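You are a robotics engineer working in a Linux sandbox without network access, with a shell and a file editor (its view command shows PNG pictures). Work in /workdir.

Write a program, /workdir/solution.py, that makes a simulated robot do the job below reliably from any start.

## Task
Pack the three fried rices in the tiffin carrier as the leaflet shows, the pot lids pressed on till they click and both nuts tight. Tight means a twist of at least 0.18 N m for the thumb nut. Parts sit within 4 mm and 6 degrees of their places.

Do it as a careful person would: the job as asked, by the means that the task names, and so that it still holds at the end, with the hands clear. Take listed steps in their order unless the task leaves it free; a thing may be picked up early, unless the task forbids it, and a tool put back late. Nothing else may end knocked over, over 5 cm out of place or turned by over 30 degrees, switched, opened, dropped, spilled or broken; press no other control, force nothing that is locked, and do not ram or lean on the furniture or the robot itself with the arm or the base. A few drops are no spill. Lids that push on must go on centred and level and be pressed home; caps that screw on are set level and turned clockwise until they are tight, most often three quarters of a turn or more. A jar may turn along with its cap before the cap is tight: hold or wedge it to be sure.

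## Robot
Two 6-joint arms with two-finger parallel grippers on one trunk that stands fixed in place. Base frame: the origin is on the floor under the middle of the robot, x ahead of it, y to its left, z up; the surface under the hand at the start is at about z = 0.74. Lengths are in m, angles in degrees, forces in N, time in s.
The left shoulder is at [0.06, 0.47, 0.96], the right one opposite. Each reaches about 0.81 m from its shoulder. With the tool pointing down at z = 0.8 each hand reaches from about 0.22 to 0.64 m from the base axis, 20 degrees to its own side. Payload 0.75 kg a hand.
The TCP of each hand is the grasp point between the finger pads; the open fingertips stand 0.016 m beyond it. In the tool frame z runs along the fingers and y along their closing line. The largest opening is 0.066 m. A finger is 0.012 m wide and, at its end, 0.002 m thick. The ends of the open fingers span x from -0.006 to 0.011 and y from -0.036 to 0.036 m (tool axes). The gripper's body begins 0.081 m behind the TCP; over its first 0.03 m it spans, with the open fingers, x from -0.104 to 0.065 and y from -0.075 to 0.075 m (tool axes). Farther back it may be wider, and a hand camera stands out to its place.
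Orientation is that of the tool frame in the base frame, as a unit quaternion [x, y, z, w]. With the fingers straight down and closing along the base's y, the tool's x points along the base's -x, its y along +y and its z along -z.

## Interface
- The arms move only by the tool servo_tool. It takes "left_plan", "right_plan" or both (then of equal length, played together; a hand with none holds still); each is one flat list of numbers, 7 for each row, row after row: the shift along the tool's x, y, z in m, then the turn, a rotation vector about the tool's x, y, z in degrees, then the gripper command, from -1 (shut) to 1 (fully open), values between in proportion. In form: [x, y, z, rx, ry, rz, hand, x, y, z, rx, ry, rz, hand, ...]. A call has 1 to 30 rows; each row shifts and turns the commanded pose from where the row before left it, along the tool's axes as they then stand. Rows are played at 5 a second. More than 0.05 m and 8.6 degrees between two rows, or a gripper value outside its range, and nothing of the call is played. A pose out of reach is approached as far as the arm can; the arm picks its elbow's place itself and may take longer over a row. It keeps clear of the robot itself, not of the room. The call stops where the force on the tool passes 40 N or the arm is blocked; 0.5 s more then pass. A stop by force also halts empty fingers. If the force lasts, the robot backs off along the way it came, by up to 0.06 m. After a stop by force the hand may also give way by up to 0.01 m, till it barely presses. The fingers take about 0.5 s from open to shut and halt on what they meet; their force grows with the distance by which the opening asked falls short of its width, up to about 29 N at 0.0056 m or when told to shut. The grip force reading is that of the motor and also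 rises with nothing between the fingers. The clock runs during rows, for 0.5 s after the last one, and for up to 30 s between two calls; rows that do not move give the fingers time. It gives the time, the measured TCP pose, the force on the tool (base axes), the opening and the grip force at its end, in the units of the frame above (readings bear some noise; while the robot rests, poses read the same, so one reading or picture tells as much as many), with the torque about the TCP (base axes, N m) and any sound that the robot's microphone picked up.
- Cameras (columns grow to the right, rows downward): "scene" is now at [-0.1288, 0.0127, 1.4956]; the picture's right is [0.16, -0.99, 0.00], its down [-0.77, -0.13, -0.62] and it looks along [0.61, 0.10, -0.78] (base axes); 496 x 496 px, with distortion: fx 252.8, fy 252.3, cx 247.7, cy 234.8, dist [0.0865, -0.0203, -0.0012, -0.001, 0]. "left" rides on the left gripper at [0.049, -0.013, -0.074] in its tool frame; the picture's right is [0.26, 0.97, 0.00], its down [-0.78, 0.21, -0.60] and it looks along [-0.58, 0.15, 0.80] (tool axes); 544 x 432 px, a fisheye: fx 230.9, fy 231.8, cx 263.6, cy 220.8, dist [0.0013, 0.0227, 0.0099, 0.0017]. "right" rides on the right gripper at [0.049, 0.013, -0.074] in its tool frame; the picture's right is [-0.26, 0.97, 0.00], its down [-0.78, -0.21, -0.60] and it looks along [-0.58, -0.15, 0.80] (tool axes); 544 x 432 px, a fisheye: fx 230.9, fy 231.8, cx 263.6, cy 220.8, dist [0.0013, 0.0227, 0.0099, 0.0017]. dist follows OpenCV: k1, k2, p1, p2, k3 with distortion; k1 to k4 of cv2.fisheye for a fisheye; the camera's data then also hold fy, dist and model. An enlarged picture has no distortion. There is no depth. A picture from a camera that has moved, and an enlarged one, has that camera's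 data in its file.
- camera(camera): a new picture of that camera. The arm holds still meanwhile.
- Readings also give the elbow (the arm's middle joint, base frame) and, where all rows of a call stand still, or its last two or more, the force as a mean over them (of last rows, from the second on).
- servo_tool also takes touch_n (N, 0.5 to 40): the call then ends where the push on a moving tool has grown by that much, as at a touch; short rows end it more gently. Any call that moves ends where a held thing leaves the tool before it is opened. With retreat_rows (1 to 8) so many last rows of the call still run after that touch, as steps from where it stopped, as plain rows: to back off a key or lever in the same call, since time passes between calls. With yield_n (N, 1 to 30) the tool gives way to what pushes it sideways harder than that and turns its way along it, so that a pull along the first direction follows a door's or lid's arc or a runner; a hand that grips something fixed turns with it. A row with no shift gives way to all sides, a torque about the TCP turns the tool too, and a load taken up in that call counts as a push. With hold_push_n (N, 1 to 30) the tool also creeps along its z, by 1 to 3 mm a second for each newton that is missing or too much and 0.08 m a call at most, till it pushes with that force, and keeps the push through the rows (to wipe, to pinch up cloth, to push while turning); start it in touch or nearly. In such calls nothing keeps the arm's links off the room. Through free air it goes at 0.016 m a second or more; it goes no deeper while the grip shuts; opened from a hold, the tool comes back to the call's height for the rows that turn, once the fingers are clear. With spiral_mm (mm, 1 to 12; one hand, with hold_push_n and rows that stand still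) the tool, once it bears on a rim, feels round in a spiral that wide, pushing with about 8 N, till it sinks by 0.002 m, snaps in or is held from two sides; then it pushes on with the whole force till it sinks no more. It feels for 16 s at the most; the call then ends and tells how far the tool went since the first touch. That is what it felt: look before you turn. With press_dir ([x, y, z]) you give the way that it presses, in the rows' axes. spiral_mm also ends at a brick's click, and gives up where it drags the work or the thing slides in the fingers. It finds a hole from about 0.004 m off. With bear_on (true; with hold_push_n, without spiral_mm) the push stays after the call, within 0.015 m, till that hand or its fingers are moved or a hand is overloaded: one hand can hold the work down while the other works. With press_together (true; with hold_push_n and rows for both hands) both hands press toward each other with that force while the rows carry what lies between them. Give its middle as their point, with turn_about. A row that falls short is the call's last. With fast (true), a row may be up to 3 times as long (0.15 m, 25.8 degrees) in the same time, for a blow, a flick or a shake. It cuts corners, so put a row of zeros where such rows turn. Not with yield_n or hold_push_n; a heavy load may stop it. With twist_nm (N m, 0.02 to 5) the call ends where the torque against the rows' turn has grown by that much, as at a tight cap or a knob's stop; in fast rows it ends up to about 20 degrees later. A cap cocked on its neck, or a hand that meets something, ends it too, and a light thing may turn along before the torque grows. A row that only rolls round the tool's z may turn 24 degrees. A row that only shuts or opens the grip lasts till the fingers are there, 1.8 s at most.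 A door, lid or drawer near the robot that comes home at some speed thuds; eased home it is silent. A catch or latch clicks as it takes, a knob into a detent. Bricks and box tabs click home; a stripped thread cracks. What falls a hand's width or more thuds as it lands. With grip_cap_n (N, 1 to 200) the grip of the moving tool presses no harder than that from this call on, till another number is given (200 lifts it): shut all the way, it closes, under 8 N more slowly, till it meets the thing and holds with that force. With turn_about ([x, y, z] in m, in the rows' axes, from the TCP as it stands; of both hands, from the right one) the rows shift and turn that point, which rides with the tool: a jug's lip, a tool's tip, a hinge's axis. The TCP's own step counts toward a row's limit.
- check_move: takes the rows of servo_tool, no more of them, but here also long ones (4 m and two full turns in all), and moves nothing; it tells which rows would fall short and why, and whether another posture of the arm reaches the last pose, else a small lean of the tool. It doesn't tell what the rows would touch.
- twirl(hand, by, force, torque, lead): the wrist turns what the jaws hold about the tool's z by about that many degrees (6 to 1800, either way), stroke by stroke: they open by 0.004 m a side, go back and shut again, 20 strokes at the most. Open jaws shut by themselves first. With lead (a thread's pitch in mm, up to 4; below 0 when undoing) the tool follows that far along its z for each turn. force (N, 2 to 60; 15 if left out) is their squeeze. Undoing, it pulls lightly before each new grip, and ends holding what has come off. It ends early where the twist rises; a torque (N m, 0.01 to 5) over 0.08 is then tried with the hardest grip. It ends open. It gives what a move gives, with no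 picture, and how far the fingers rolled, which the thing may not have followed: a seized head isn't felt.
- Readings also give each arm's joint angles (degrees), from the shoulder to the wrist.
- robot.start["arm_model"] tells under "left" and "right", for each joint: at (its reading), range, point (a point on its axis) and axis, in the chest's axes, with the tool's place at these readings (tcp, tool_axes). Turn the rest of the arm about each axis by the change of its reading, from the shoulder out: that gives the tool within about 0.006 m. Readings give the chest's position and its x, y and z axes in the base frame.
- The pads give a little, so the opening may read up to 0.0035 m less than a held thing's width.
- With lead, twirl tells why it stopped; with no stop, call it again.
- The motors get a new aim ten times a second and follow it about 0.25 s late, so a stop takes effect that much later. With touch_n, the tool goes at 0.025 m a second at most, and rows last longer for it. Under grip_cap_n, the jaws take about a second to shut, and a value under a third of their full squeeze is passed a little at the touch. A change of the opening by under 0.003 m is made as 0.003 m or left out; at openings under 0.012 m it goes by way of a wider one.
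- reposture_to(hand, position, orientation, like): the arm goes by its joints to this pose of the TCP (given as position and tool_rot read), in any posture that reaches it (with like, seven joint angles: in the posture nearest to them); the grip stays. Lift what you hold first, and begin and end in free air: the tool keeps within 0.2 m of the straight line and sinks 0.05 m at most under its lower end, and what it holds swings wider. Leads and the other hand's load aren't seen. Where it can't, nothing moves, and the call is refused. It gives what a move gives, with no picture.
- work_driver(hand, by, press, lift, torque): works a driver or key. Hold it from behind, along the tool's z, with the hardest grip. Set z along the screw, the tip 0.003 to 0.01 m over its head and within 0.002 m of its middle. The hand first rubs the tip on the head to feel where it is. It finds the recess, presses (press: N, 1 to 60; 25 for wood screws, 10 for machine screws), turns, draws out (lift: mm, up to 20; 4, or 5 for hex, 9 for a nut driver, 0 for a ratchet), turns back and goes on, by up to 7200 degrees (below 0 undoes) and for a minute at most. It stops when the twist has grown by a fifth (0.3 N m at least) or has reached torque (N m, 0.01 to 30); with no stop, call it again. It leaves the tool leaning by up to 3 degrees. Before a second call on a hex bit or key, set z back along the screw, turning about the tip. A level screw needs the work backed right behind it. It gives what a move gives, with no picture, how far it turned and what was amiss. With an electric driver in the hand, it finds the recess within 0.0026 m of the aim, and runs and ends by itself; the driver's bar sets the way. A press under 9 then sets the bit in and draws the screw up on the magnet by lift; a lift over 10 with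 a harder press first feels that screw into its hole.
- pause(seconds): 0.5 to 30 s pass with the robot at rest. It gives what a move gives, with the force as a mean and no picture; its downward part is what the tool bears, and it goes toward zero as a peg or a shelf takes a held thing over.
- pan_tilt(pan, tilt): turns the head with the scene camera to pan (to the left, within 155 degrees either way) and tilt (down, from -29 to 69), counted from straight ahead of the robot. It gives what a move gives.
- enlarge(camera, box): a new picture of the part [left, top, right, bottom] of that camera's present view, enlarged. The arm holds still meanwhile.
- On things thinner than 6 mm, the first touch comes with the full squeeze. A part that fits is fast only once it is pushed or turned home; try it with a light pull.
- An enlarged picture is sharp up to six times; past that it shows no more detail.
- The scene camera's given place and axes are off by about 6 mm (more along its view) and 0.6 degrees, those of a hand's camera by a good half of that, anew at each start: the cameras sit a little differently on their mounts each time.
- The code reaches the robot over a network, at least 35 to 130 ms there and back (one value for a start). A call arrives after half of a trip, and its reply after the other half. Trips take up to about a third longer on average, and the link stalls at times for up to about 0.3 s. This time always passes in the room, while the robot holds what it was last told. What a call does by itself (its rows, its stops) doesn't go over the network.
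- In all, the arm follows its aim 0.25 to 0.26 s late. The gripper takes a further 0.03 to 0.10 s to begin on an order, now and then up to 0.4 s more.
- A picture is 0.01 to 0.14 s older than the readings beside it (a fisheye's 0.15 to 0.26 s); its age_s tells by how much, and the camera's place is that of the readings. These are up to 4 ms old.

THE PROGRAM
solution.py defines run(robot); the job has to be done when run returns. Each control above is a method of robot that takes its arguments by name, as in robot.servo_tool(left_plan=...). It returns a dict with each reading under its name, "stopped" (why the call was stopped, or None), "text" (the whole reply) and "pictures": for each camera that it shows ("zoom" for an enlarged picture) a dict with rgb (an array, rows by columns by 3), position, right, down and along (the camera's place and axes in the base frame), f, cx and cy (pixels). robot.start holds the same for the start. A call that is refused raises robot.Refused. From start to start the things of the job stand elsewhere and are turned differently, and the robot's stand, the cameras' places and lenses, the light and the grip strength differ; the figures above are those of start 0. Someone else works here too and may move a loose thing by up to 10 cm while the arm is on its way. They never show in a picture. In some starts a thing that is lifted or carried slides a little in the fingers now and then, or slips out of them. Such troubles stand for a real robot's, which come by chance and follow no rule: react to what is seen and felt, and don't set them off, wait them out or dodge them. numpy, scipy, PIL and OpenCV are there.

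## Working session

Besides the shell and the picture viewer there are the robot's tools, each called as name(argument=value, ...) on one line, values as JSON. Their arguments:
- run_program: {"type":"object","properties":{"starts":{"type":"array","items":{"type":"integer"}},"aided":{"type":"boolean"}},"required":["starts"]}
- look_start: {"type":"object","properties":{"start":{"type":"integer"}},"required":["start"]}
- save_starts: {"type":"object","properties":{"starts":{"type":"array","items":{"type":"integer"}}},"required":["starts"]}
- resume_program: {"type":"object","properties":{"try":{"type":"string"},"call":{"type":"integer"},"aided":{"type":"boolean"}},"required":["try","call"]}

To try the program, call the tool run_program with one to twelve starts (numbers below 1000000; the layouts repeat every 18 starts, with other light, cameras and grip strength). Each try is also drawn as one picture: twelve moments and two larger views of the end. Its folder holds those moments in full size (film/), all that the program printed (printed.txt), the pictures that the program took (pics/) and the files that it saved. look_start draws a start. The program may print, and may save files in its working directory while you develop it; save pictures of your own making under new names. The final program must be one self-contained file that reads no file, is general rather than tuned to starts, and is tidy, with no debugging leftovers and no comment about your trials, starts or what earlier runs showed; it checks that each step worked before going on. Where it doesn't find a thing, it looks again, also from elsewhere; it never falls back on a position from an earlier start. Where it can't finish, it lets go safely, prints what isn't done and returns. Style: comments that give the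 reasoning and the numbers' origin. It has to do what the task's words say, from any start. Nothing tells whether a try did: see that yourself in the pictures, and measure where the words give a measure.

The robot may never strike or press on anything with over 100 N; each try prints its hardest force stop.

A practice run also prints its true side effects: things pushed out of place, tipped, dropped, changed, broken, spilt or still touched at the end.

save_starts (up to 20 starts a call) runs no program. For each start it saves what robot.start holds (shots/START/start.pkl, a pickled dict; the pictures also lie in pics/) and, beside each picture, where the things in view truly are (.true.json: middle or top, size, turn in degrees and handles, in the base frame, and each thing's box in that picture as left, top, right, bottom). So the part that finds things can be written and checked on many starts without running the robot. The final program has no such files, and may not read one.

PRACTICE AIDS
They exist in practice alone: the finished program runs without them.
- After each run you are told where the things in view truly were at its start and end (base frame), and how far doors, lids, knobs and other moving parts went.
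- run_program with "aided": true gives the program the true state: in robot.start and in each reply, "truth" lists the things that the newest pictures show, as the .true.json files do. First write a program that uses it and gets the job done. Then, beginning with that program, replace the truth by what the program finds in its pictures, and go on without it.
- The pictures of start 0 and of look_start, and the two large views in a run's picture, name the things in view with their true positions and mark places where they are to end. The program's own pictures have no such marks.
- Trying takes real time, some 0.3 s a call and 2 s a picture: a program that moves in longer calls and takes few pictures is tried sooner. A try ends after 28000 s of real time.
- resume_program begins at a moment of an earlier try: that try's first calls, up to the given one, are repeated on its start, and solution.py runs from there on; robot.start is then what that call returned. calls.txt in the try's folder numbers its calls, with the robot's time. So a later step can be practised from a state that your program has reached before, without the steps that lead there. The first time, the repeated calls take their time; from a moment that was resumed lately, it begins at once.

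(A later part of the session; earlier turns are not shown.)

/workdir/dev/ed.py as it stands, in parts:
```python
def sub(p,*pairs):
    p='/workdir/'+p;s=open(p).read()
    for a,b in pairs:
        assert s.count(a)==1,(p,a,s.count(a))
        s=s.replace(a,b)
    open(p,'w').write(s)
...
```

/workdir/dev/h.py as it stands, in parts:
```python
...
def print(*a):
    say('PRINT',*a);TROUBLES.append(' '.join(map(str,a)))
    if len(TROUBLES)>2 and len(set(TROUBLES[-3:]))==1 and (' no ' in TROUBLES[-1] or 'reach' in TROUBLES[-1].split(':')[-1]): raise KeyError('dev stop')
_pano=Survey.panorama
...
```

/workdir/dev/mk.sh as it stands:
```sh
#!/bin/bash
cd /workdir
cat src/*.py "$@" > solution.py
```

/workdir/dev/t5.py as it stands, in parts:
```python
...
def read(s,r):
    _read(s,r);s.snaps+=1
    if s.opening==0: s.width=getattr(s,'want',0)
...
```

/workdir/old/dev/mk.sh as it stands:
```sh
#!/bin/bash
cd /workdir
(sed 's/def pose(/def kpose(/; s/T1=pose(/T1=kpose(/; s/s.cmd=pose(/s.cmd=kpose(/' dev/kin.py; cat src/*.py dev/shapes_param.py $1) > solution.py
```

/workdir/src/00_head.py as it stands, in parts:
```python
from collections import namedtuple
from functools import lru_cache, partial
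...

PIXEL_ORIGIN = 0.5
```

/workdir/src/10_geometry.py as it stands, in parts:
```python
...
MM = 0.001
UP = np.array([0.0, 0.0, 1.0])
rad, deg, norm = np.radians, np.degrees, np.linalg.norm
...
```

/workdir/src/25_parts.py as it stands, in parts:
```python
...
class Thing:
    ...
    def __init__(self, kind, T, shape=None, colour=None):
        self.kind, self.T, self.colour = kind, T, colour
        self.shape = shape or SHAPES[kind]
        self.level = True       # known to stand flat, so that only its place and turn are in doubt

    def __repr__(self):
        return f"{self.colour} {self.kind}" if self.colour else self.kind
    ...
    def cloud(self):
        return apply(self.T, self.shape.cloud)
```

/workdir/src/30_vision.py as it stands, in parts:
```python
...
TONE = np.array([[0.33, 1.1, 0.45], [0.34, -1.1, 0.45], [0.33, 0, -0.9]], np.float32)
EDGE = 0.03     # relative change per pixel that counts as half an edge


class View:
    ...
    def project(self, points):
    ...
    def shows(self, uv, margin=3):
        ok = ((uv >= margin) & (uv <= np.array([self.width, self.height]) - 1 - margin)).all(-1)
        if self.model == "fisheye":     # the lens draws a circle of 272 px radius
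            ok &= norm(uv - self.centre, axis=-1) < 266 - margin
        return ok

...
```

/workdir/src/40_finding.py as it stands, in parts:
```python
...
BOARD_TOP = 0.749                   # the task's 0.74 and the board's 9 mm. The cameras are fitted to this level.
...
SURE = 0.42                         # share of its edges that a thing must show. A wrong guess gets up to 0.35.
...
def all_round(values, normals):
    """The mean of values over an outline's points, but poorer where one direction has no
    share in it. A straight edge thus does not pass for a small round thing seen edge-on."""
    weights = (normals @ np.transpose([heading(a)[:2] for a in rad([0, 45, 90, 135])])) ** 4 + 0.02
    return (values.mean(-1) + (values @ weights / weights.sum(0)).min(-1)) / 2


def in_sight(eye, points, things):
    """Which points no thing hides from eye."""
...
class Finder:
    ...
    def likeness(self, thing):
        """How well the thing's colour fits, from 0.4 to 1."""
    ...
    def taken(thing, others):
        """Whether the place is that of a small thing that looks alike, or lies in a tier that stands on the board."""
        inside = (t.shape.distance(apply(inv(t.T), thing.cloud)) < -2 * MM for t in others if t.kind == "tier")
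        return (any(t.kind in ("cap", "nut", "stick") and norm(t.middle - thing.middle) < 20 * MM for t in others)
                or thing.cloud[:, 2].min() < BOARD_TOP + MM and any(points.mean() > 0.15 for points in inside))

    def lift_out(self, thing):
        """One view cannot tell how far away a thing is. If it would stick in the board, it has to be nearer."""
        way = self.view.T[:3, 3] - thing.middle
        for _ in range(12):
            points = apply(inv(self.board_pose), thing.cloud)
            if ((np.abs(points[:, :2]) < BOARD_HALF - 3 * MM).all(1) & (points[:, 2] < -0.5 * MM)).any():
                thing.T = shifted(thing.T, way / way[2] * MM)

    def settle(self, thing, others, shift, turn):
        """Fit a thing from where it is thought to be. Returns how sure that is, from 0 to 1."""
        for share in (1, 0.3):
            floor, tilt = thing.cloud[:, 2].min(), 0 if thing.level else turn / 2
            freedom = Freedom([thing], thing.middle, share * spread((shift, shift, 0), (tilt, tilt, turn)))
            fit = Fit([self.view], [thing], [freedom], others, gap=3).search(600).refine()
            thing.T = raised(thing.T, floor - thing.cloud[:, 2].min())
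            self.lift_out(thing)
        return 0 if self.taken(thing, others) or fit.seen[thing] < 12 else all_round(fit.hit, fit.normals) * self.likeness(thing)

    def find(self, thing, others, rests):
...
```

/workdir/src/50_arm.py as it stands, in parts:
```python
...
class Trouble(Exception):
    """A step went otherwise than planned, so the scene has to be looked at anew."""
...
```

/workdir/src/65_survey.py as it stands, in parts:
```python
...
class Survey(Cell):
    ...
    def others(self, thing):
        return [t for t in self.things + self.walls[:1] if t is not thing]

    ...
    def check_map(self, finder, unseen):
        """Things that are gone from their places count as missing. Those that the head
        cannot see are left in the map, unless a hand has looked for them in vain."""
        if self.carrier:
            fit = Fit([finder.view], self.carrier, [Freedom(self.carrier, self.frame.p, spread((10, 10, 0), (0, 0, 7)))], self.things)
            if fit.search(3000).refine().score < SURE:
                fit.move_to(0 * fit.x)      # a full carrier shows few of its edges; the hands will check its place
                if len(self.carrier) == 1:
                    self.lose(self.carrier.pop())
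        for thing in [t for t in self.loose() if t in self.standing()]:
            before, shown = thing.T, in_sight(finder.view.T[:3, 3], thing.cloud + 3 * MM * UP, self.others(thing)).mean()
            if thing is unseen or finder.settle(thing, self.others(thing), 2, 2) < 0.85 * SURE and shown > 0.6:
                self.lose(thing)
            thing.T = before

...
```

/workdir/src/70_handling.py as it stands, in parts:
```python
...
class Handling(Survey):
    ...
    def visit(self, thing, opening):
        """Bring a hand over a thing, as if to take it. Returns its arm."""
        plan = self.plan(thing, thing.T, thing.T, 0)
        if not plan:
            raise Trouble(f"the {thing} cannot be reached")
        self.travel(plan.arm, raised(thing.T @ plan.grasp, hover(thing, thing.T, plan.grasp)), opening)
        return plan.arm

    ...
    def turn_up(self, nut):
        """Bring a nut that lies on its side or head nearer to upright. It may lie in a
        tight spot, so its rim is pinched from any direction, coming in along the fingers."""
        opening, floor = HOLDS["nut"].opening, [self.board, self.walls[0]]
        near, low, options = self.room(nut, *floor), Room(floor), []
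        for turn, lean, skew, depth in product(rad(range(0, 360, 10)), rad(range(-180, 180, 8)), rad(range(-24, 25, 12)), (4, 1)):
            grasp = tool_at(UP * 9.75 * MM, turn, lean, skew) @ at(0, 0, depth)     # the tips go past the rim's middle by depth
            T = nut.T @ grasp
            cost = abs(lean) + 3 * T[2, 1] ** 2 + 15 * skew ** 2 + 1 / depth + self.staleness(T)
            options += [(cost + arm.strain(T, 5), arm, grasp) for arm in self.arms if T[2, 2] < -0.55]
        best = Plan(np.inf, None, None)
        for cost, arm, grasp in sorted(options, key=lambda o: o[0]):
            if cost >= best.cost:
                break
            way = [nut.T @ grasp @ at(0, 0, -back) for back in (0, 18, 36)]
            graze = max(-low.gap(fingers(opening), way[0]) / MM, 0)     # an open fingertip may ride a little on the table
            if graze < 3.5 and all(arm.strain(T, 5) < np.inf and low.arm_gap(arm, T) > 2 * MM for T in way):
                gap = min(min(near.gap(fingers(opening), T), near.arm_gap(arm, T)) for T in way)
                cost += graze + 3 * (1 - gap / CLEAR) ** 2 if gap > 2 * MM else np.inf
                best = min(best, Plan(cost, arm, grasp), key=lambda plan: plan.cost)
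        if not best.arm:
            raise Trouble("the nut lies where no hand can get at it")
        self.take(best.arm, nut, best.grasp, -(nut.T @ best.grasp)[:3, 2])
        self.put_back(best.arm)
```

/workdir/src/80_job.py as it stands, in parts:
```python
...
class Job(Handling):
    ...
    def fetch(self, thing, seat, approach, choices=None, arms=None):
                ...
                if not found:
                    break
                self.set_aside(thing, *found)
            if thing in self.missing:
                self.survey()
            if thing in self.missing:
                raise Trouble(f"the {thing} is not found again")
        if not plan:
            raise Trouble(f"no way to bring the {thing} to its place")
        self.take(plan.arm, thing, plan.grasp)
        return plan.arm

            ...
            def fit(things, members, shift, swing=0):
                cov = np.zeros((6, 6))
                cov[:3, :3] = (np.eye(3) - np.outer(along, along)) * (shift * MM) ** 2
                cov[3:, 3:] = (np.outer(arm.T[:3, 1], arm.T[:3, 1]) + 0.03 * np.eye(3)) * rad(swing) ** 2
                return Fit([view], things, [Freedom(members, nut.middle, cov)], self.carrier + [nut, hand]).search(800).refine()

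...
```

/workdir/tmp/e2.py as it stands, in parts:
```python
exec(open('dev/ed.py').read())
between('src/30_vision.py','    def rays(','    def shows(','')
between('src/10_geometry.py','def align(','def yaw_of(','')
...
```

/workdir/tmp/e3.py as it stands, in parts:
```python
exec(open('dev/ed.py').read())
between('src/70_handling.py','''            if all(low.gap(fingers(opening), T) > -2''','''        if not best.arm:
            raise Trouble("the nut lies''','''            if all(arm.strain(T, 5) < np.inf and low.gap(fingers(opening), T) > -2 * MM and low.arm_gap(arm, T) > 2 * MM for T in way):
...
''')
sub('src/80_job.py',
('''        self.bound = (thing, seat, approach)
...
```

```bash
cd /workdir && for d in runs/017_* runs/018_*; do echo $d $(tail -1 $d/printed.txt | cut -c1-120) $(wc -l < $d/calls.txt) $(stat -c '%y' $d/L001.jpg | cut -c12-19) $(stat -c '%y' $d/log.txt | cut -c12-19) $(stat -c '%y' $d/film.png | cut -c12-19); done
```

```text
runs/017_start165 3 troubles; the right nut: the right arm: out of rea ; real 4430 cpu 442 MB 239 639 18:42:25 19:52:43 00:00:00
runs/017_start54 8 troubles; Not done: the paddle ; real 6702 cpu 568 MB 236 1056 18:44:25 20:32:08 00:00:00
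runs/017_start56 7 troubles; Not done: the red tier, the red pot, the ; real 2815 cpu 607 MB 241 281 18:42:44 19:25:44 00:00:00
runs/017_start58 0 troubles; The carrier is packed. ; real 5950 cpu 498 MB 238 850 18:42:26 20:17:58 00:00:00
runs/017_start61 8 troubles; Not done: the paddle ; real 7419 cpu 581 MB 241 1091 18:42:32 20:42:27 00:00:00
runs/017_start62 8 troubles; Not done: the right nut, the first chops ; real 7118 cpu 653 MB 231 1232 18:44:24 20:39:04 00:00:00
runs/017_start63 3 troubles; the left nut: no way to bring the nut to ; real 4412 cpu 768 MB 238 501 18:43:48 19:53:13 00:00:00
runs/017_start65 6 troubles; The carrier is packed. ; real 7797 cpu 693 MB 235 1216 18:43:57 20:49:40 00:00:00
runs/017_start67 7 troubles; The carrier is packed. ; real 10153 cpu 1049 MB 231 1750 18:43:52 21:28:53 00:00:00
runs/017_start77 7 troubles; Not done: the right nut, the first chops ; real 6347 cpu 853 MB 238 883 18:43:51 20:25:31 00:00:00
runs/018_start73 0 troubles; The carrier is packed. ; real 4178 cpu 332 MB 242 779 22:24:59 23:32:25 00:00:00
runs/018_start78 3 troubles; the handle: no way to bring the handle t ; real 1875 cpu 184 MB 238 362 22:24:56 22:54:03 00:00:00
```

```bash
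cd /workdir && cp -r src old/src_ctx11 && cat > tmp/e1.py <<'EOF'
exec(open('dev/ed.py').read())
sub('src/00_head.py',('from collections import namedtuple','''"""Packs the tiffin carrier in the leaflet's order: tier, pot and pot lid three times, then the
carrier lid, the handle, the two thumb nuts and the cutlery.

Every part is a model of its edges that is fitted to the pictures. The head camera gives a map of
the table, and the hand cameras refine it before each grasp and each insertion. The same fits teach
each arm how far it truly is from its readings. Each step is checked; when one goes wrong, the
table is surveyed anew and the step is taken up again.
"""
from collections import namedtuple'''),('\nPIXEL_ORIGIN = 0.5\n',''))
sub('src/30_vision.py',('EDGE = 0.03     # relative change per pixel that counts as half an edge\n','''EDGE = 0.03             # relative change per pixel that counts as half an edge
PIXEL_ORIGIN = 0.5      # the cameras' data count from the corner of the first pixel, arrays from its middle
'''))
sub('src/25_parts.py',('''        self.level = True       # known to stand flat, so that only its place and turn are in doubt
''','''        self.level = True       # known to stand flat, so that only its place and turn are in doubt
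        self.failures = []      # the places at which it could not be seen again, or not be reached
'''))
sub('src/40_finding.py',('''        return 0 if self.taken(thing, others) or fit.seen[thing] < 12 else all_round(fit.hit, fit.normals) * self.likeness(thing)
''','''        if self.taken(thing, others) or fit.seen[thing] < 12:
            return 0
        sure = all_round(fit.hit, fit.normals) * self.likeness(thing)
        if thing.cloud[:, 2].min() < BOARD_TOP + MM:    # mostly hidden, it would have so few edges that they fit anywhere
            sure *= min(2 * self.shown(thing, others), 1)
        if sum(norm(thing.middle - p) < 0.02 for p in thing.failures) > 1:      # any other fair place comes first
            sure = min(sure, SURE + 0.03 + 0.02 * sure)
        return sure
'''),('''    def lift_out(self, thing):''','''    def shown(self, thing, others):
        """The share of a thing that lies in the view and is not hidden by others."""
        points = thing.cloud + 3 * MM * UP
        return (in_sight(self.view.T[:3, 3], points, others) & self.view.shows(self.view.project(points))).mean()

    def lift_out(self, thing):'''))
sub('src/65_survey.py',('''            before, shown = thing.T, in_sight(finder.view.T[:3, 3], thing.cloud + 3 * MM * UP, self.others(thing)).mean()
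            if thing is unseen or finder.settle(thing, self.others(thing), 2, 2) < 0.85 * SURE and shown > 0.6:
''','''            before, others = thing.T, self.others(thing)
            thing.failures += [thing.middle] * (thing is unseen)
            if thing is unseen or finder.shown(thing, others) > 0.6 and finder.settle(thing, others, 2, 2) < 0.85 * SURE:
'''))
sub('src/70_handling.py',('raise Trouble(f"the {thing} cannot be reached")','raise Trouble(f"the {thing} cannot be reached", thing)'),
 ('raise Trouble("the nut lies where no hand can get at it")','raise Trouble("the nut lies where no hand can get at it", nut)'))
sub('src/80_job.py',('raise Trouble(f"no way to bring the {thing} to its place")','raise Trouble(f"no way to bring the {thing} to its place", thing)'))
EOF
python tmp/e1.py && head -24 src/00_head.py && tail -c 200 src/00_head.py | od -c | tail -3 && bash dev/mk.sh && python dev/names.py; cat dev/fake.py | head -30; time python dev/t12.py 018_78:2 017_65:2 017_56:2 017_165:2
```

```text
"""Packs the tiffin carrier in the leaflet's order: tier, pot and pot lid three times, then the
carrier lid, the handle, the two thumb nuts and the cutlery.

Every part is a model of its edges that is fitted to the pictures. The head camera gives a map of
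the table, and the hand cameras refine it before each grasp and each insertion. The same fits teach
each arm how far it truly is from its readings. Each step is checked; when one goes wrong, the
table is surveyed anew and the step is taken up again.
"""
from collections import namedtuple
from functools import lru_cache, partial
from itertools import product

import cv2
import numpy as np
from scipy.spatial import ConvexHull
from scipy.spatial.transform import Rotation
0000260   a   n   s   f   o   r   m       i   m   p   o   r   t       R
0000300   o   t   a   t   i   o   n  \n
0000310
undefined []
attrs []
unused ['__repr__']
"""offline stand-in for planning tests: no pictures, perfect arm"""
exec(open('/workdir/dev/env.py').read())
class Fake:
    class Refused(Exception):pass
    def __init__(s,st):
        s.start=pickle.load(open(f'/workdir/shots/{st}/start.pkl','rb'));s.r=dict(s.start);s.t=0
        s.start['truth']=json.load(open(glob.glob(f'/workdir/shots/{st}/pics/*scene.true.json')[0]))['things']
        for f in glob.glob(f'/workdir/shots/{st}/pics/*.true.json'):
            s.start['truth']+=[t for t in json.load(open(f))['things'] if not any(t['centre']==u['centre'] for u in s.start['truth'])]
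        if st%18==3: s.start['truth'].append(dict(name='thumb nut',centre=[.587,-.35,.75],tilt=50,yaw=0,foot_top_z=[.74,.76]))
        s.T={h:pose(s.r[h+'_position'],Rotation.from_quat(s.r[h+'_tool_rot']).as_matrix()) for h in('left','right')}
    def servo_tool(s,**k):
        for h in s.T:
            if h+'_plan' in k:
                rows=np.reshape(k[h+'_plan'],(-1,7));s.t+=.2*len(rows)+.5
                for r in rows:
                    assert norm(r[:3])<=.05 and norm(r[3:6])<=8.6,r
                    s.T[h]=s.T[h]@pose(r[:3],rot(rad(r[3:6])))
                s.r[h+'_position']=s.T[h][:3,3];s.r[h+'_tool_rot']=Rotation.from_matrix(s.T[h][:3,:3]).as_quat();s.r[h+'_width']=(r[6]+1)*.033
        s.r['time']=s.t;s.r['stopped']=None;s.r['text']='';return dict(s.r)
_h=open('/workdir/dev/h.py').read();exec(_h[_h.index('KIND='):_h.index('LOG=[]')]);exec(_h[_h.index('def scene_zoom'):_h.index('def scene_zoom')])
018_78:2 | handle 0.76 [ 517. -113.  749.] t0 5s
017_65:2 | yellow tier 0.85 [ 469. -213.  752.] t3 25s
017_56:2 | red tier 0.66 [489. 354. 772.] t25 17s
017_165:2 | nut 0.14 [ 666. -421.  744.] t37 15s
real	1m11.882s
user	1m19.731s
sys	0m2.083s
```

```bash
cd /workdir && echo >> src/00_head.py && bash dev/mk.sh && ls runs/*/pano1.pkl | sed 's/runs.//;s/_start/_/;s/.pano1.pkl//' | tr '\n' ' '; echo; L=$(ls runs/01[4-8]*/pano1.pkl | sed 's/runs.//;s/_start/_/;s/.pano1.pkl/:1/'); echo $L | tr ' ' '\n' | awk 'NR%2==0' | xargs timeout 560 python dev/t12.py > tmp/o1.txt 2>&1 & L=$(ls runs/01[4-8]*/pano1.pkl | sed 's/runs.//;s/_start/_/;s/.pano1.pkl/:1/'); echo $L | tr ' ' '\n' | awk 'NR%2==1' | xargs timeout 560 python dev/t12.py > tmp/o2.txt 2>&1; wait; cat tmp/o1.txt tmp/o2.txt | cut -c1-260
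```

```text
010_18 010_19 010_23 010_24 010_25 010_28 010_31 010_34 012_21 012_41 013_129 013_36 013_37 013_38 013_42 013_43 013_45 013_47 013_48 013_51 013_59 014_147 014_37 014_38 014_40 014_42 014_43 014_45 014_48 014_51 014_59 017_165 017_54 017_56 017_58 017_61 017_62 017_63 017_65 017_67 017_77 018_73 018_78 
014_37:1 | missing | [(yellow pot, np.float64(0.23))] | nut 0.76 [-1.  0.] t0/0 z749 | nut 0.73 [-1.  0.] t0/0 z749
014_40:1 | missing | [] | nut 0.71 [ 0. -0.] t0/0 z749 | nut 0.48 [ 1. -1.] t56/52 z748
014_43:1 | missing | [] | nut 0.86 [-1. -2.] t0/0 z749 | nut 0.77 [-2.  0.] t15/15 z742
014_48:1 | missing | [] | nut 0.75 [-1.  0.] t0/0 z749 | nut 0.62 [0. 0.] t52/46 z747
014_59:1 | missing | [(nut, np.float64(0.2))] | nut 0.67 [ 1. -0.] t0/0 z749
017_54:1 | missing | [] | nut 0.70 [-3. -4.] t14/15 z742 | nut 0.42 [-2.  0.] t0/0 z749
014_147:1 | missing | [(nut, np.float64(0.12))] | nut 0.81 [-0. -0.] t0/0 z749
014_38:1 | missing | [] | nut 0.77 [ 0. -0.] t0/0 z749 | nut 0.64 [ 1. -0.] t51/47 z747
014_42:1 | missing | [] | nut 0.79 [-0.  0.] t0/0 z749 | nut 0.74 [-0.  0.] t0/0 z749
014_45:1 | missing | [] | cap 0.84 [-1. -0.] t32/20 z751 | nut 0.81 [-1. -0.] t0/0 z749 | nut 0.55 [-5.  5.] t51/51 z756
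014_51:1 | missing | [] | nut 0.79 [0. 0.] t0/0 z749 | nut 0.78 [0. 0.] t0/0 z749
017_165:1 | missing | [(nut, np.float64(0.27))] | nut 0.72 [-1.  0.] t0/0 z749
```

```bash
cd /workdir && sed -i 's/len(TROUBLES)>2 and len(set(TROUBLES\[-3:\]))==1/len(TROUBLES)>4 and len(set(TROUBLES[-5:]))==1/' dev/h.py && grep -n "dev stop" dev/h.py | cut -c1-120 && bash dev/mk.sh dev/h.py && python -c "compile(open('solution.py').read(),'s','exec')"
```

```text
78:    if len(TROUBLES)>4 and len(set(TROUBLES[-5:]))==1 and (' no ' in TROUBLES[-1] or 'reach' in TROUBLES[-1].split(':
```

run_program(starts=[180,182,183,185,186,189,190,192,194,195,196,197])

```text
start 180: the program ran to its end; ended at 1786 s after 1072 calls; force stops 0; side effects: none; picture: runs/019_start180/film.png
truly, at the start (base frame, m): red tier middle [0.586, 0.472, 0.774], turned 73.0 degrees; red garnish pot middle [0.49, 0.235, 0.766], turned -166.0 degrees; yellow tier middle [0.499, -0.22, 0.774], turned -90.0 degrees; yellow garnish pot middle [0.383, 0.224, 0.766], turned 116.0 degrees; green tier middle [0.391, 0.426, 0.774], turned 78.0 degrees; green garnish pot middle [0.565, 0.217, 0.766], turned -128.0 degrees; carrier lid middle [0.404, -0.085, 0.764], turned -90.0 degrees; carrier handle middle [0.574, -0.07, 0.771], turned 0.0 degrees; travel chopstick middle [0.639, -0.175, 0.839], turned -90.0 degrees; travel chopstick middle [0.639, -0.225, 0.839], turned -90.0 degrees; bamboo rice paddle middle [0.637, -0.275, 0.824], turned -90.0 degrees; pot lid middle [0.379, 0.165, 0.754], turned -90.0 degrees; pot lid middle [0.379, 0.097, 0.754], turned -90.0 degrees; pot lid middle [0.42, 0.029, 0.754], turned 111.0 degrees; thumb nut middle [0.38, -0.267, 0.756], turned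 1.0 degrees; thumb nut middle [0.683, -0.332, 0.749], turned 151.0 degrees
truly, at the end (base frame, m): red tier middle [0.413, -0.025, 0.778], turned 89.0 degrees; yellow tier middle [0.414, -0.025, 0.824], turned -91.0 degrees; green tier middle [0.414, -0.025, 0.87], turned -91.0 degrees; carrier lid middle [0.414, -0.025, 0.904], turned 2.0 degrees; carrier handle middle [0.413, -0.025, 0.942], turned -91.0 degrees; travel chopstick middle [0.496, -0.017, 0.843], turned -42.0 degrees; travel chopstick middle [0.495, 0.003, 0.843], turned -32.0 degrees; bamboo rice paddle middle [0.494, -0.053, 0.828], turned -91.0 degrees; thumb nut middle [0.414, 0.051, 0.931], turned -56.0 degrees; thumb nut middle [0.412, -0.101, 0.931], turned 126.0 degrees; fire extinguisher middle [0.151, 0.759, 0.759], turned 0.0 degrees
1 troubles; The carrier is packed. ; real 5776 cpu 333 MB 243

start 182: the program ran to its end; ended at 1672 s after 911 calls; force stops 0; side effects: none; picture: runs/019_start182/film.png
truly, at the start (base frame, m): red tier middle [0.575, 0.349, 0.774], turned -95.0 degrees; red garnish pot middle [0.573, 0.161, 0.766], turned -14.0 degrees; yellow tier middle [0.449, -0.27, 0.774], turned -90.0 degrees; yellow garnish pot middle [0.306, 0.173, 0.766], turned -169.0 degrees; green tier middle [0.361, 0.356, 0.774], turned 9.0 degrees; green garnish pot middle [0.39, 0.1, 0.766], turned 48.0 degrees; carrier lid middle [0.354, -0.135, 0.764], turned -90.0 degrees; carrier handle middle [0.524, -0.12, 0.771], turned 0.0 degrees; travel chopstick middle [0.589, -0.225, 0.839], turned -90.0 degrees; travel chopstick middle [0.589, -0.275, 0.839], turned -90.0 degrees; bamboo rice paddle middle [0.587, -0.325, 0.824], turned -90.0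 degrees; pot lid middle [0.329, 0.115, 0.754], turned -90.0 degrees; pot lid middle [0.294, 0.02, 0.754], turned -93.0 degrees; pot lid middle [0.375, -0.016, 0.754], turned -56.0 degrees; thumb nut middle [0.335, -0.235, 0.756], turned 37.0 degrees; thumb nut middle [0.276, -0.33, 0.751], turned -57.0 degrees
truly, at the end (base frame, m): red tier middle [0.401, 0.014, 0.778], turned -93.0 degrees; yellow tier middle [0.402, 0.014, 0.824], turned -93.0 degrees; green tier middle [0.402, 0.014, 0.87], turned -93.0 degrees; carrier lid middle [0.402, 0.014, 0.904], turned -48.0 degrees; carrier handle middle [0.402, 0.015, 0.942], turned 87.0 degrees; travel chopstick middle [0.486, 0.042, 0.843], turned -4.0 degrees; travel chopstick middle [0.485, 0.02, 0.843], turned -70.0 degrees; bamboo rice paddle middle [0.482, -0.016, 0.828], turned -93.0 degrees; thumb nut middle [0.405, 0.091, 0.931], turned -113.0 degrees; thumb nut middle [0.397, -0.061, 0.931], turned -28.0 degrees; fire extinguisher middle [0.101, 0.709, 0.759], turned 0.0 degrees
1 troubles; The carrier is packed. ; real 5588 cpu 429 MB 237

start 183: the program ran to its end; ended at 2072 s after 950 calls; force stops 0; side effects: none; picture: runs/019_start183/film.png
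truly, at the start (base frame, m): red tier middle [0.531, 0.365, 0.774], turned 57.0 degrees; red garnish pot middle [0.354, 0.19, 0.766], turned -90.0 degrees; yellow tier middle [0.399, -0.27, 0.774], turned -90.0 degrees; yellow garnish pot middle [0.39, 0.321, 0.766], turned 83.0 degrees; green tier middle [0.264, 0.353, 0.774], turned 71.0 degrees; green garnish pot middle [0.518, 0.176, 0.766], turned -112.0 degrees; carrier lid middle [0.304, -0.135, 0.764], turned -90.0 degrees; carrier handle middle [0.493, -0.1, 0.771], turned 179.0 degrees; travel chopstick middle [0.539, -0.225, 0.839], turned -90.0 degrees; travel chopstick middle [0.539, -0.275, 0.839], turned -90.0 degrees; bamboo rice paddle middle [0.537, -0.325, 0.824], turned -90.0 degrees; pot lid middle [0.314, 0.12, 0.754], turned 47.0 degrees; pot lid middle [0.279, 0.047, 0.754], turned -90.0 degrees; pot lid middle [0.279, -0.021, 0.754], turned -90.0 degrees; thumb nut middle [0.297, -0.35, 0.756], turned -2.0 degrees; tiffin carrier frame middle [0.458, 0.03, 0.843], turned -90.0 degrees
truly, at the end (base frame, m): red tier middle [0.391, 0.016, 0.778], turned 85.0 degrees; yellow tier middle [0.391, 0.016, 0.824], turned -95.0 degrees; green tier middle [0.391, 0.016, 0.87], turned -95.0 degrees; carrier lid middle [0.39, 0.015, 0.904], turned -154.0 degrees; carrier handle middle [0.39, 0.016, 0.942], turned -95.0 degrees; travel chopstick middle [0.474, 0.038, 0.843], turned -77.0 degrees; travel chopstick middle [0.473, 0.015, 0.843], turned -2.0 degrees; bamboo rice paddle middle [0.469, -0.016, 0.828], turned -95.0 degrees; thumb nut middle [0.384, -0.059, 0.931], turned 95.0 degrees; thumb nut middle [0.397, 0.092, 0.931], turned -167.0 degrees; fire extinguisher middle [0.051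, 0.709, 0.759], turned 0.0 degrees
2 troubles; The carrier is packed. ; real 6226 cpu 625 MB 255

start 185: the program ran to its end; ended at 2222 s after 769 calls; force stops 2, the hardest at 50 N; side effects: none; picture: runs/019_start185/film.png
truly, at the start (base frame, m): red tier middle [0.636, 0.334, 0.773], turned -4.0 degrees; red garnish pot middle [0.536, 0.162, 0.766], turned -43.0 degrees; yellow tier middle [0.449, -0.27, 0.774], turned -90.0 degrees; yellow garnish pot middle [0.348, 0.135, 0.766], turned -67.0 degrees; green tier middle [0.431, 0.331, 0.774], turned -77.0 degrees; green garnish pot middle [0.411, 0.164, 0.766], turned -166.0 degrees; carrier lid middle [0.354, -0.135, 0.764], turned -90.0 degrees; carrier handle middle [0.524, -0.12, 0.771], turned 0.0 degrees; travel chopstick middle [0.589, -0.225, 0.839], turned -90.0 degrees; travel chopstick middle [0.589, -0.275, 0.839], turned -90.0 degrees; bamboo rice paddle middle [0.587, -0.325, 0.824], turned -90.0 degrees; pot lid middle [0.285, 0.046, 0.754], turned -4.0 degrees; pot lid middle [0.352, 0.047, 0.754], turned -74.0 degrees; pot lid middle [0.329, -0.021, 0.754], turned -90.0 degrees; thumb nut middle [0.313, -0.334, 0.756], turned -160.0 degrees; tiffin carrier board middle [0.454, 0.03, 0.767], turned -90.0 degrees
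truly, at the end (base frame, m): red tier middle [0.448, 0.008, 0.778], turned 94.0 degrees; yellow tier middle [0.448, 0.008, 0.824], turned -86.0 degrees; green tier middle [0.448, 0.008, 0.87], turned -86.0 degrees; carrier lid middle [0.447, 0.009, 0.904], turned -27.0 degrees; carrier handle middle [0.448, 0.009, 0.942], turned 94.0 degrees; travel chopstick middle [0.668, -0.211, 0.839], turned -83.0 degrees; travel chopstick middle [0.676, -0.257, 0.839], turned -92.0 degrees; bamboo rice paddle middle [0.684, -0.31, 0.824], turned -83.0 degrees; thumb nut middle [0.443, 0.084, 0.931], turned 73.0 degrees; thumb nut middle [0.726, -0.283, 0.754], turned 97.0 degrees; fire extinguisher middle [0.101, 0.709, 0.759], turned 0.0 degrees
10 troubles; Not done: the right nut, the first chops ; real 6613 cpu 1619 MB 275

start 186: the program ran to its end; ended at 1524 s after 801 calls; force stops 0; side effects: none; picture: runs/019_start186/film.png
truly, at the start (base frame, m): red tier middle [0.559, 0.425, 0.774], turned 55.0 degrees; red garnish pot middle [0.404, 0.19, 0.766], turned -90.0 degrees; yellow tier middle [0.449, -0.27, 0.774], turned -90.0 degrees; yellow garnish pot middle [0.321, 0.207, 0.766], turned -90.0 degrees; green tier middle [0.369, 0.33, 0.774], turned -90.0 degrees; green garnish pot middle [0.491, 0.158, 0.766], turned 85.0 degrees; carrier lid middle [0.354, -0.135, 0.764], turned -90.0 degrees; carrier handle middle [0.524, -0.12, 0.771], turned 0.0 degrees; travel chopstick middle [0.589, -0.225, 0.839], turned -90.0 degrees; travel chopstick middle [0.589, -0.275, 0.839], turned -90.0 degrees; bamboo rice paddle middle [0.587, -0.325, 0.824], turned -90.0 degrees; pot lid middle [0.602, 0.168, 0.754], turned 141.0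 degrees; pot lid middle [0.393, -0.007, 0.754], turned -90.0 degrees; pot lid middle [0.335, -0.247, 0.754], turned -60.0 degrees; thumb nut middle [0.346, -0.372, 0.756], turned -5.0 degrees; thumb nut middle [0.294, -0.348, 0.756], turned -136.0 degrees
truly, at the end (base frame, m): red tier middle [0.381, 0.018, 0.778], turned -90.0 degrees; yellow tier middle [0.381, 0.018, 0.824], turned -91.0 degrees; green tier middle [0.381, 0.018, 0.87], turned -91.0 degrees; carrier lid middle [0.382, 0.019, 0.904], turned -151.0 degrees; carrier handle middle [0.381, 0.019, 0.942], turned 89.0 degrees; travel chopstick middle [0.463, 0.045, 0.843], turned -18.0 degrees; travel chopstick middle [0.462, 0.026, 0.843], turned 3.0 degrees; bamboo rice paddle middle [0.462, -0.008, 0.828], turned -91.0 degrees; thumb nut middle [0.38, -0.058, 0.931], turned 2.0 degrees; thumb nut middle [0.382, 0.094, 0.931], turned 109.0 degrees; fire extinguisher middle [0.101, 0.709, 0.759], turned 0.0 degrees
0 troubles; The carrier is packed. ; real 5106 cpu 347 MB 237

start 189: the program ran to its end; ended at 1934 s after 1129 calls; force stops 0; side effects: none; picture: runs/019_start189/film.png
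truly, at the start (base frame, m): red tier middle [0.623, 0.349, 0.774], turned -2.0 degrees; red garnish pot middle [0.454, 0.19, 0.766], turned -90.0 degrees; yellow tier middle [0.499, -0.27, 0.774], turned -90.0 degrees; yellow garnish pot middle [0.517, 0.222, 0.766], turned 124.0 degrees; green tier middle [0.408, 0.399, 0.774], turned 98.0 degrees; green garnish pot middle [0.568, 0.157, 0.766], turned -3.0 degrees; carrier lid middle [0.404, -0.135, 0.764], turned -90.0 degrees; carrier handle middle [0.574, -0.12, 0.771], turned 0.0 degrees; travel chopstick middle [0.639, -0.225, 0.839], turned -90.0 degrees; travel chopstick middle [0.639, -0.275, 0.839], turned -90.0 degrees; bamboo rice paddle middle [0.637, -0.325, 0.824], turned -90.0 degrees; pot lid middle [0.327, 0.125, 0.752], turned 93.0 degrees; pot lid middle [0.432, 0.074, 0.754], turned 107.0 degrees; pot lid middle [0.367, 0.064, 0.754], turned -166.0 degrees; thumb nut middle [0.335, -0.386, 0.752], turned 29.0 degrees; thumb nut middle [0.407, -0.368, 0.756], turned -93.0 degrees
truly, at the end (base frame, m): red tier middle [0.407, 0.031, 0.778], turned 86.0 degrees; yellow tier middle [0.407, 0.031, 0.824], turned -94.0 degrees; green tier middle [0.407, 0.031, 0.87], turned 86.0 degrees; carrier lid middle [0.407, 0.03, 0.904], turned -170.0 degrees; carrier handle middle [0.406, 0.031, 0.942], turned 86.0 degrees; travel chopstick middle [0.492, 0.054, 0.843], turned 11.0 degrees; travel chopstick middle [0.489, 0.035, 0.843], turned -35.0 degrees; bamboo rice paddle middle [0.487, -0.001, 0.828], turned -94.0 degrees; thumb nut middle [0.412, 0.107, 0.931], turned -88.0 degrees; thumb nut middle [0.4, -0.044, 0.931], turned -107.0 degrees; fire extinguisher middle [0.151, 0.709, 0.759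], turned 0.0 degrees
1 troubles; The carrier is packed. ; real 6243 cpu 382 MB 244

start 190: the program ran to its end; ended at 1933 s after 1084 calls; force stops 0; side effects: none; picture: runs/019_start190/film.png
truly, at the start (base frame, m): red tier middle [0.616, 0.369, 0.774], turned -171.0 degrees; red garnish pot middle [0.404, 0.19, 0.766], turned -90.0 degrees; yellow tier middle [0.449, -0.27, 0.774], turned -90.0 degrees; yellow garnish pot middle [0.304, 0.201, 0.766], turned 46.0 degrees; green tier middle [0.36, 0.386, 0.774], turned 167.0 degrees; green garnish pot middle [0.459, 0.19, 0.766], turned 108.0 degrees; carrier lid middle [0.354, -0.135, 0.764], turned -90.0 degrees; carrier handle middle [0.524, -0.12, 0.771], turned 0.0 degrees; travel chopstick middle [0.589, -0.225, 0.839], turned -90.0 degrees; travel chopstick middle [0.589, -0.275, 0.839], turned -90.0 degrees; bamboo rice paddle middle [0.587, -0.325, 0.824], turned -90.0 degrees; pot lid middle [0.329, 0.115, 0.754], turned -90.0 degrees; pot lid middle [0.383, 0.039, 0.754], turned -70.0 degrees; pot lid middle [0.329, -0.021, 0.754], turned -90.0 degrees; thumb nut middle [0.275, 0.02, 0.749], turned -145.0 degrees; thumb nut middle [0.324, -0.271, 0.756], turned 139.0 degrees
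truly, at the end (base frame, m): red tier middle [0.402, 0.013, 0.778], turned -95.0 degrees; yellow tier middle [0.403, 0.012, 0.824], turned -96.0 degrees; green tier middle [0.402, 0.012, 0.87], turned 84.0 degrees; carrier lid middle [0.402, 0.011, 0.904], turned -141.0 degrees; carrier handle middle [0.402, 0.012, 0.942], turned 84.0 degrees; travel chopstick middle [0.486, 0.036, 0.843], turned -75.0 degrees; travel chopstick middle [0.484, 0.013, 0.843], turned -71.0 degrees; bamboo rice paddle middle [0.48, -0.02, 0.828], turned -95.0 degrees; thumb nut middle [0.409, 0.089, 0.931], turned -108.0 degrees; thumb nut middle [0.395, -0.062, 0.931], turned 112.0 degrees; fire extinguisher middle [0.101, 0.709, 0.759], turned 0.0 degrees
1 troubles; The carrier is packed. ; real 6115 cpu 384 MB 243

start 192: the program ran to its end; ended at 1790 s after 989 calls; force stops 0; side effects: none; picture: runs/019_start192/film.png
truly, at the start (base frame, m): red tier middle [0.489, 0.38, 0.774], turned -90.0 degrees; red garnish pot middle [0.347, 0.224, 0.766], turned 66.0 degrees; yellow tier middle [0.399, -0.22, 0.774], turned -90.0 degrees; yellow garnish pot middle [0.336, 0.103, 0.766], turned 64.0 degrees; green tier middle [0.301, 0.403, 0.774], turned 65.0 degrees; green garnish pot middle [0.511, 0.252, 0.766], turned -101.0 degrees; carrier lid middle [0.304, -0.085, 0.764], turned -90.0 degrees; carrier handle middle [0.491, -0.201, 0.771], turned 88.0 degrees; travel chopstick middle [0.539, -0.175, 0.839], turned -90.0 degrees; travel chopstick middle [0.539, -0.225, 0.839], turned -90.0 degrees; bamboo rice paddle middle [0.537, -0.275, 0.824], turned -90.0 degrees; pot lid middle [0.258, 0.233, 0.754], turned 52.0 degrees; pot lid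 middle [0.25, 0.15, 0.754], turned -115.0 degrees; pot lid middle [0.23, 0.032, 0.753], turned -85.0 degrees; thumb nut middle [0.225, -0.187, 0.751], turned 117.0 degrees; thumb nut middle [0.235, -0.246, 0.756], turned 166.0 degrees
truly, at the end (base frame, m): red tier middle [0.407, 0.007, 0.778], turned -91.0 degrees; yellow tier middle [0.408, 0.007, 0.824], turned -90.0 degrees; green tier middle [0.408, 0.007, 0.87], turned -90.0 degrees; carrier lid middle [0.408, 0.008, 0.904], turned -17.0 degrees; carrier handle middle [0.408, 0.007, 0.942], turned -91.0 degrees; travel chopstick middle [0.489, 0.038, 0.843], turned 6.0 degrees; travel chopstick middle [0.489, 0.014, 0.843], turned -16.0 degrees; bamboo rice paddle middle [0.489, -0.02, 0.828], turned -91.0 degrees; thumb nut middle [0.408, 0.083, 0.931], turned 8.0 degrees; thumb nut middle [0.406, -0.069, 0.931], turned -159.0 degrees
0 troubles; The carrier is packed. ; real 5872 cpu 408 MB 243

start 194: the program ran to its end; ended at 1671 s after 960 calls; force stops 0; side effects: none; picture: runs/019_start194/film.png
truly, at the start (base frame, m): red tier middle [0.599, 0.357, 0.774], turned 174.0 degrees; red garnish pot middle [0.414, 0.19, 0.766], turned -21.0 degrees; yellow tier middle [0.449, -0.27, 0.774], turned -90.0 degrees; yellow garnish pot middle [0.386, 0.106, 0.766], turned -77.0 degrees; green tier middle [0.34, 0.397, 0.774], turned 130.0 degrees; green garnish pot middle [0.536, 0.207, 0.766], turned 0.0 degrees; carrier lid middle [0.354, -0.135, 0.764], turned -90.0 degrees; carrier handle middle [0.538, -0.121, 0.771], turned 169.0 degrees; travel chopstick middle [0.589, -0.225, 0.839], turned -90.0 degrees; travel chopstick middle [0.589, -0.275, 0.839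], turned -90.0 degrees; bamboo rice paddle middle [0.587, -0.325, 0.824], turned -90.0 degrees; pot lid middle [0.297, 0.153, 0.754], turned 59.0 degrees; pot lid middle [0.304, 0.019, 0.754], turned 100.0 degrees; pot lid middle [0.375, -0.015, 0.754], turned 23.0 degrees; thumb nut middle [0.276, -0.267, 0.751], turned -162.0 degrees; thumb nut middle [0.309, -0.363, 0.756], turned -33.0 degrees
truly, at the end (base frame, m): red tier middle [0.427, 0.008, 0.778], turned -92.0 degrees; yellow tier middle [0.427, 0.008, 0.824], turned -92.0 degrees; green tier middle [0.427, 0.008, 0.87], turned 88.0 degrees; carrier lid middle [0.427, 0.009, 0.904], turned -156.0 degrees; carrier handle middle [0.427, 0.009, 0.942], turned 88.0 degrees; travel chopstick middle [0.509, 0.036, 0.843], turned 1.0 degrees; travel chopstick middle [0.51, 0.014, 0.843], turned -15.0 degrees; bamboo rice paddle middle [0.508, -0.02, 0.828], turned -92.0 degrees; thumb nut middle [0.429, 0.085, 0.931], turned 105.0 degrees; thumb nut middle [0.424, -0.067, 0.931], turned -12.0 degrees; fire extinguisher middle [0.101, 0.709, 0.759], turned 0.0 degrees
1 troubles; The carrier is packed. ; real 5655 cpu 385 MB 240

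start 195: the program ran to its end; ended at 2185 s after 1307 calls; force stops 0; side effects: none; picture: runs/019_start195/film.png
truly, at the start (base frame, m): red tier middle [0.561, 0.468, 0.774], turned 28.0 degrees; red garnish pot middle [0.564, 0.267, 0.766], turned -16.0 degrees; yellow tier middle [0.449, -0.17, 0.774], turned -90.0 degrees; yellow garnish pot middle [0.364, 0.333, 0.766], turned 74.0 degrees; green tier middle [0.345, 0.495, 0.774], turned 80.0 degrees; green garnish pot middle [0.479, 0.29, 0.766], turned -90.0 degrees; carrier lid middle [0.354, -0.035, 0.764], turned -90.0 degrees; carrier handle middle [0.524, -0.02, 0.771], turned 0.0 degrees; travel chopstick middle [0.589, -0.125, 0.839], turned -90.0 degrees; travel chopstick middle [0.589, -0.175, 0.839], turned -90.0 degrees; bamboo rice paddle middle [0.587, -0.225, 0.824], turned -90.0 degrees; pot lid middle [0.288, 0.213, 0.754], turned -11.0 degrees; pot lid middle [0.366, 0.179, 0.754], turned 17.0 degrees; pot lid middle [0.329, 0.079, 0.754], turned -90.0 degrees; thumb nut middle [0.354, -0.205, 0.756], turned 74.0 degrees; thumb nut middle [0.318, -0.256, 0.756], turned 104.0 degrees
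truly, at the end (base frame, m): red tier middle [0.388, 0.001, 0.778], turned 88.0 degrees; yellow tier middle [0.388, 0.001, 0.824], turned -93.0 degrees; green tier middle [0.388, 0.001, 0.87], turned -93.0 degrees; carrier lid middle [0.388, 0.002, 0.904], turned -31.0 degrees; carrier handle middle [0.388, 0.002, 0.942], turned 88.0 degrees; travel chopstick middle [0.471, 0.028, 0.843], turned -38.0 degrees; travel chopstick middle [0.471, 0.008, 0.843], turned -33.0 degrees; bamboo rice paddle middle [0.469, -0.028, 0.828], turned -93.0 degrees; thumb nut middle [0.391, 0.078, 0.931], turned -179.0 degrees; thumb nut middle [0.385, -0.074, 0.931], turned 77.0 degrees
5 troubles; The carrier is packed. ; real 6820 cpu 438 MB 242

start 196: the program ran to its end; ended at 2005 s after 1238 calls; force stops 0; side effects: none; picture: runs/019_start196/film.png
truly, at the start (base frame, m): red tier middle [0.629, 0.369, 0.773], turned -74.0 degrees; red garnish pot middle [0.539, 0.185, 0.766], turned 82.0 degrees; yellow tier middle [0.449, -0.27, 0.774], turned -90.0 degrees; yellow garnish pot middle [0.481, 0.284, 0.766], turned -137.0 degrees; green tier middle [0.371, 0.411, 0.774], turned 94.0 degrees; green garnish pot middle [0.44, 0.202, 0.766], turned 142.0 degrees; carrier lid middle [0.354, -0.135, 0.764], turned -90.0 degrees; carrier handle middle [0.524, -0.12, 0.771], turned 0.0 degrees; travel chopstick middle [0.589, -0.225, 0.839], turned -90.0 degrees; travel chopstick middle [0.589, -0.275, 0.839], turned -90.0 degrees; bamboo rice paddle middle [0.587, -0.325, 0.824], turned -90.0 degrees; pot lid middle [0.363, -0.011, 0.754], turned 143.0 degrees; pot lid middle [0.279, 0.19, 0.753], turned 141.0 degrees; pot lid middle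 [0.389, 0.067, 0.754], turned 111.0 degrees; thumb nut middle [0.356, -0.387, 0.751], turned 114.0 degrees; thumb nut middle [0.294, -0.33, 0.756], turned -118.0 degrees
truly, at the end (base frame, m): red tier middle [0.395, 0.019, 0.778], turned -92.0 degrees; yellow tier middle [0.395, 0.019, 0.824], turned -92.0 degrees; green tier middle [0.395, 0.019, 0.87], turned -92.0 degrees; carrier lid middle [0.394, 0.018, 0.904], turned -137.0 degrees; carrier handle middle [0.395, 0.02, 0.942], turned 88.0 degrees; travel chopstick middle [0.476, 0.049, 0.843], turned -22.0 degrees; travel chopstick middle [0.477, 0.025, 0.843], turned -67.0 degrees; bamboo rice paddle middle [0.476, -0.009, 0.828], turned -91.0 degrees; thumb nut middle [0.392, -0.056, 0.931], turned 112.0 degrees; thumb nut middle [0.397, 0.095, 0.931], turned 161.0 degrees; fire extinguisher middle [0.101, 0.709, 0.759], turned 0.0 degrees
2 troubles; The carrier is packed. ; real 6468 cpu 402 MB 241

start 197: the program ran to its end; ended at 1546 s after 836 calls; force stops 0; side effects: none; picture: runs/019_start197/film.png
truly, at the start (base frame, m): red tier middle [0.584, 0.341, 0.773], turned -4.0 degrees; red garnish pot middle [0.34, 0.131, 0.766], turned -169.0 degrees; yellow tier middle [0.399, -0.27, 0.774], turned -90.0 degrees; yellow garnish pot middle [0.279, 0.19, 0.766], turned -90.0 degrees; green tier middle [0.299, 0.382, 0.774], turned 25.0 degrees; green garnish pot middle [0.476, 0.162, 0.766], turned -87.0 degrees; carrier lid middle [0.304, -0.135, 0.764], turned -90.0 degrees; carrier handle middle [0.474, -0.12, 0.771], turned 0.0 degrees; travel chopstick middle [0.539, -0.225, 0.839], turned -90.0 degrees; travel chopstick middle [0.539, -0.275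, 0.839], turned -90.0 degrees; bamboo rice paddle middle [0.537, -0.325, 0.824], turned -90.0 degrees; pot lid middle [0.268, 0.068, 0.754], turned 101.0 degrees; pot lid middle [0.425, 0.225, 0.754], turned -39.0 degrees; pot lid middle [0.279, -0.021, 0.754], turned -90.0 degrees; thumb nut middle [0.489, -0.326, 0.756], turned 162.0 degrees; thumb nut middle [0.252, -0.379, 0.756], turned -164.0 degrees
truly, at the end (base frame, m): red tier middle [0.401, 0.003, 0.778], turned 88.0 degrees; yellow tier middle [0.401, 0.003, 0.824], turned -92.0 degrees; green tier middle [0.401, 0.003, 0.87], turned -92.0 degrees; carrier lid middle [0.401, 0.002, 0.904], turned -152.0 degrees; carrier handle middle [0.401, 0.003, 0.942], turned -92.0 degrees; travel chopstick middle [0.484, 0.029, 0.843], turned -75.0 degrees; travel chopstick middle [0.484, 0.01, 0.843], turned -74.0 degrees; bamboo rice paddle middle [0.481, -0.025, 0.828], turned -92.0 degrees; thumb nut middle [0.398, -0.072, 0.931], turned 4.0 degrees; thumb nut middle [0.404, 0.08, 0.931], turned 48.0 degrees
0 troubles; The carrier is packed. ; real 5172 cpu 376 MB 233
```

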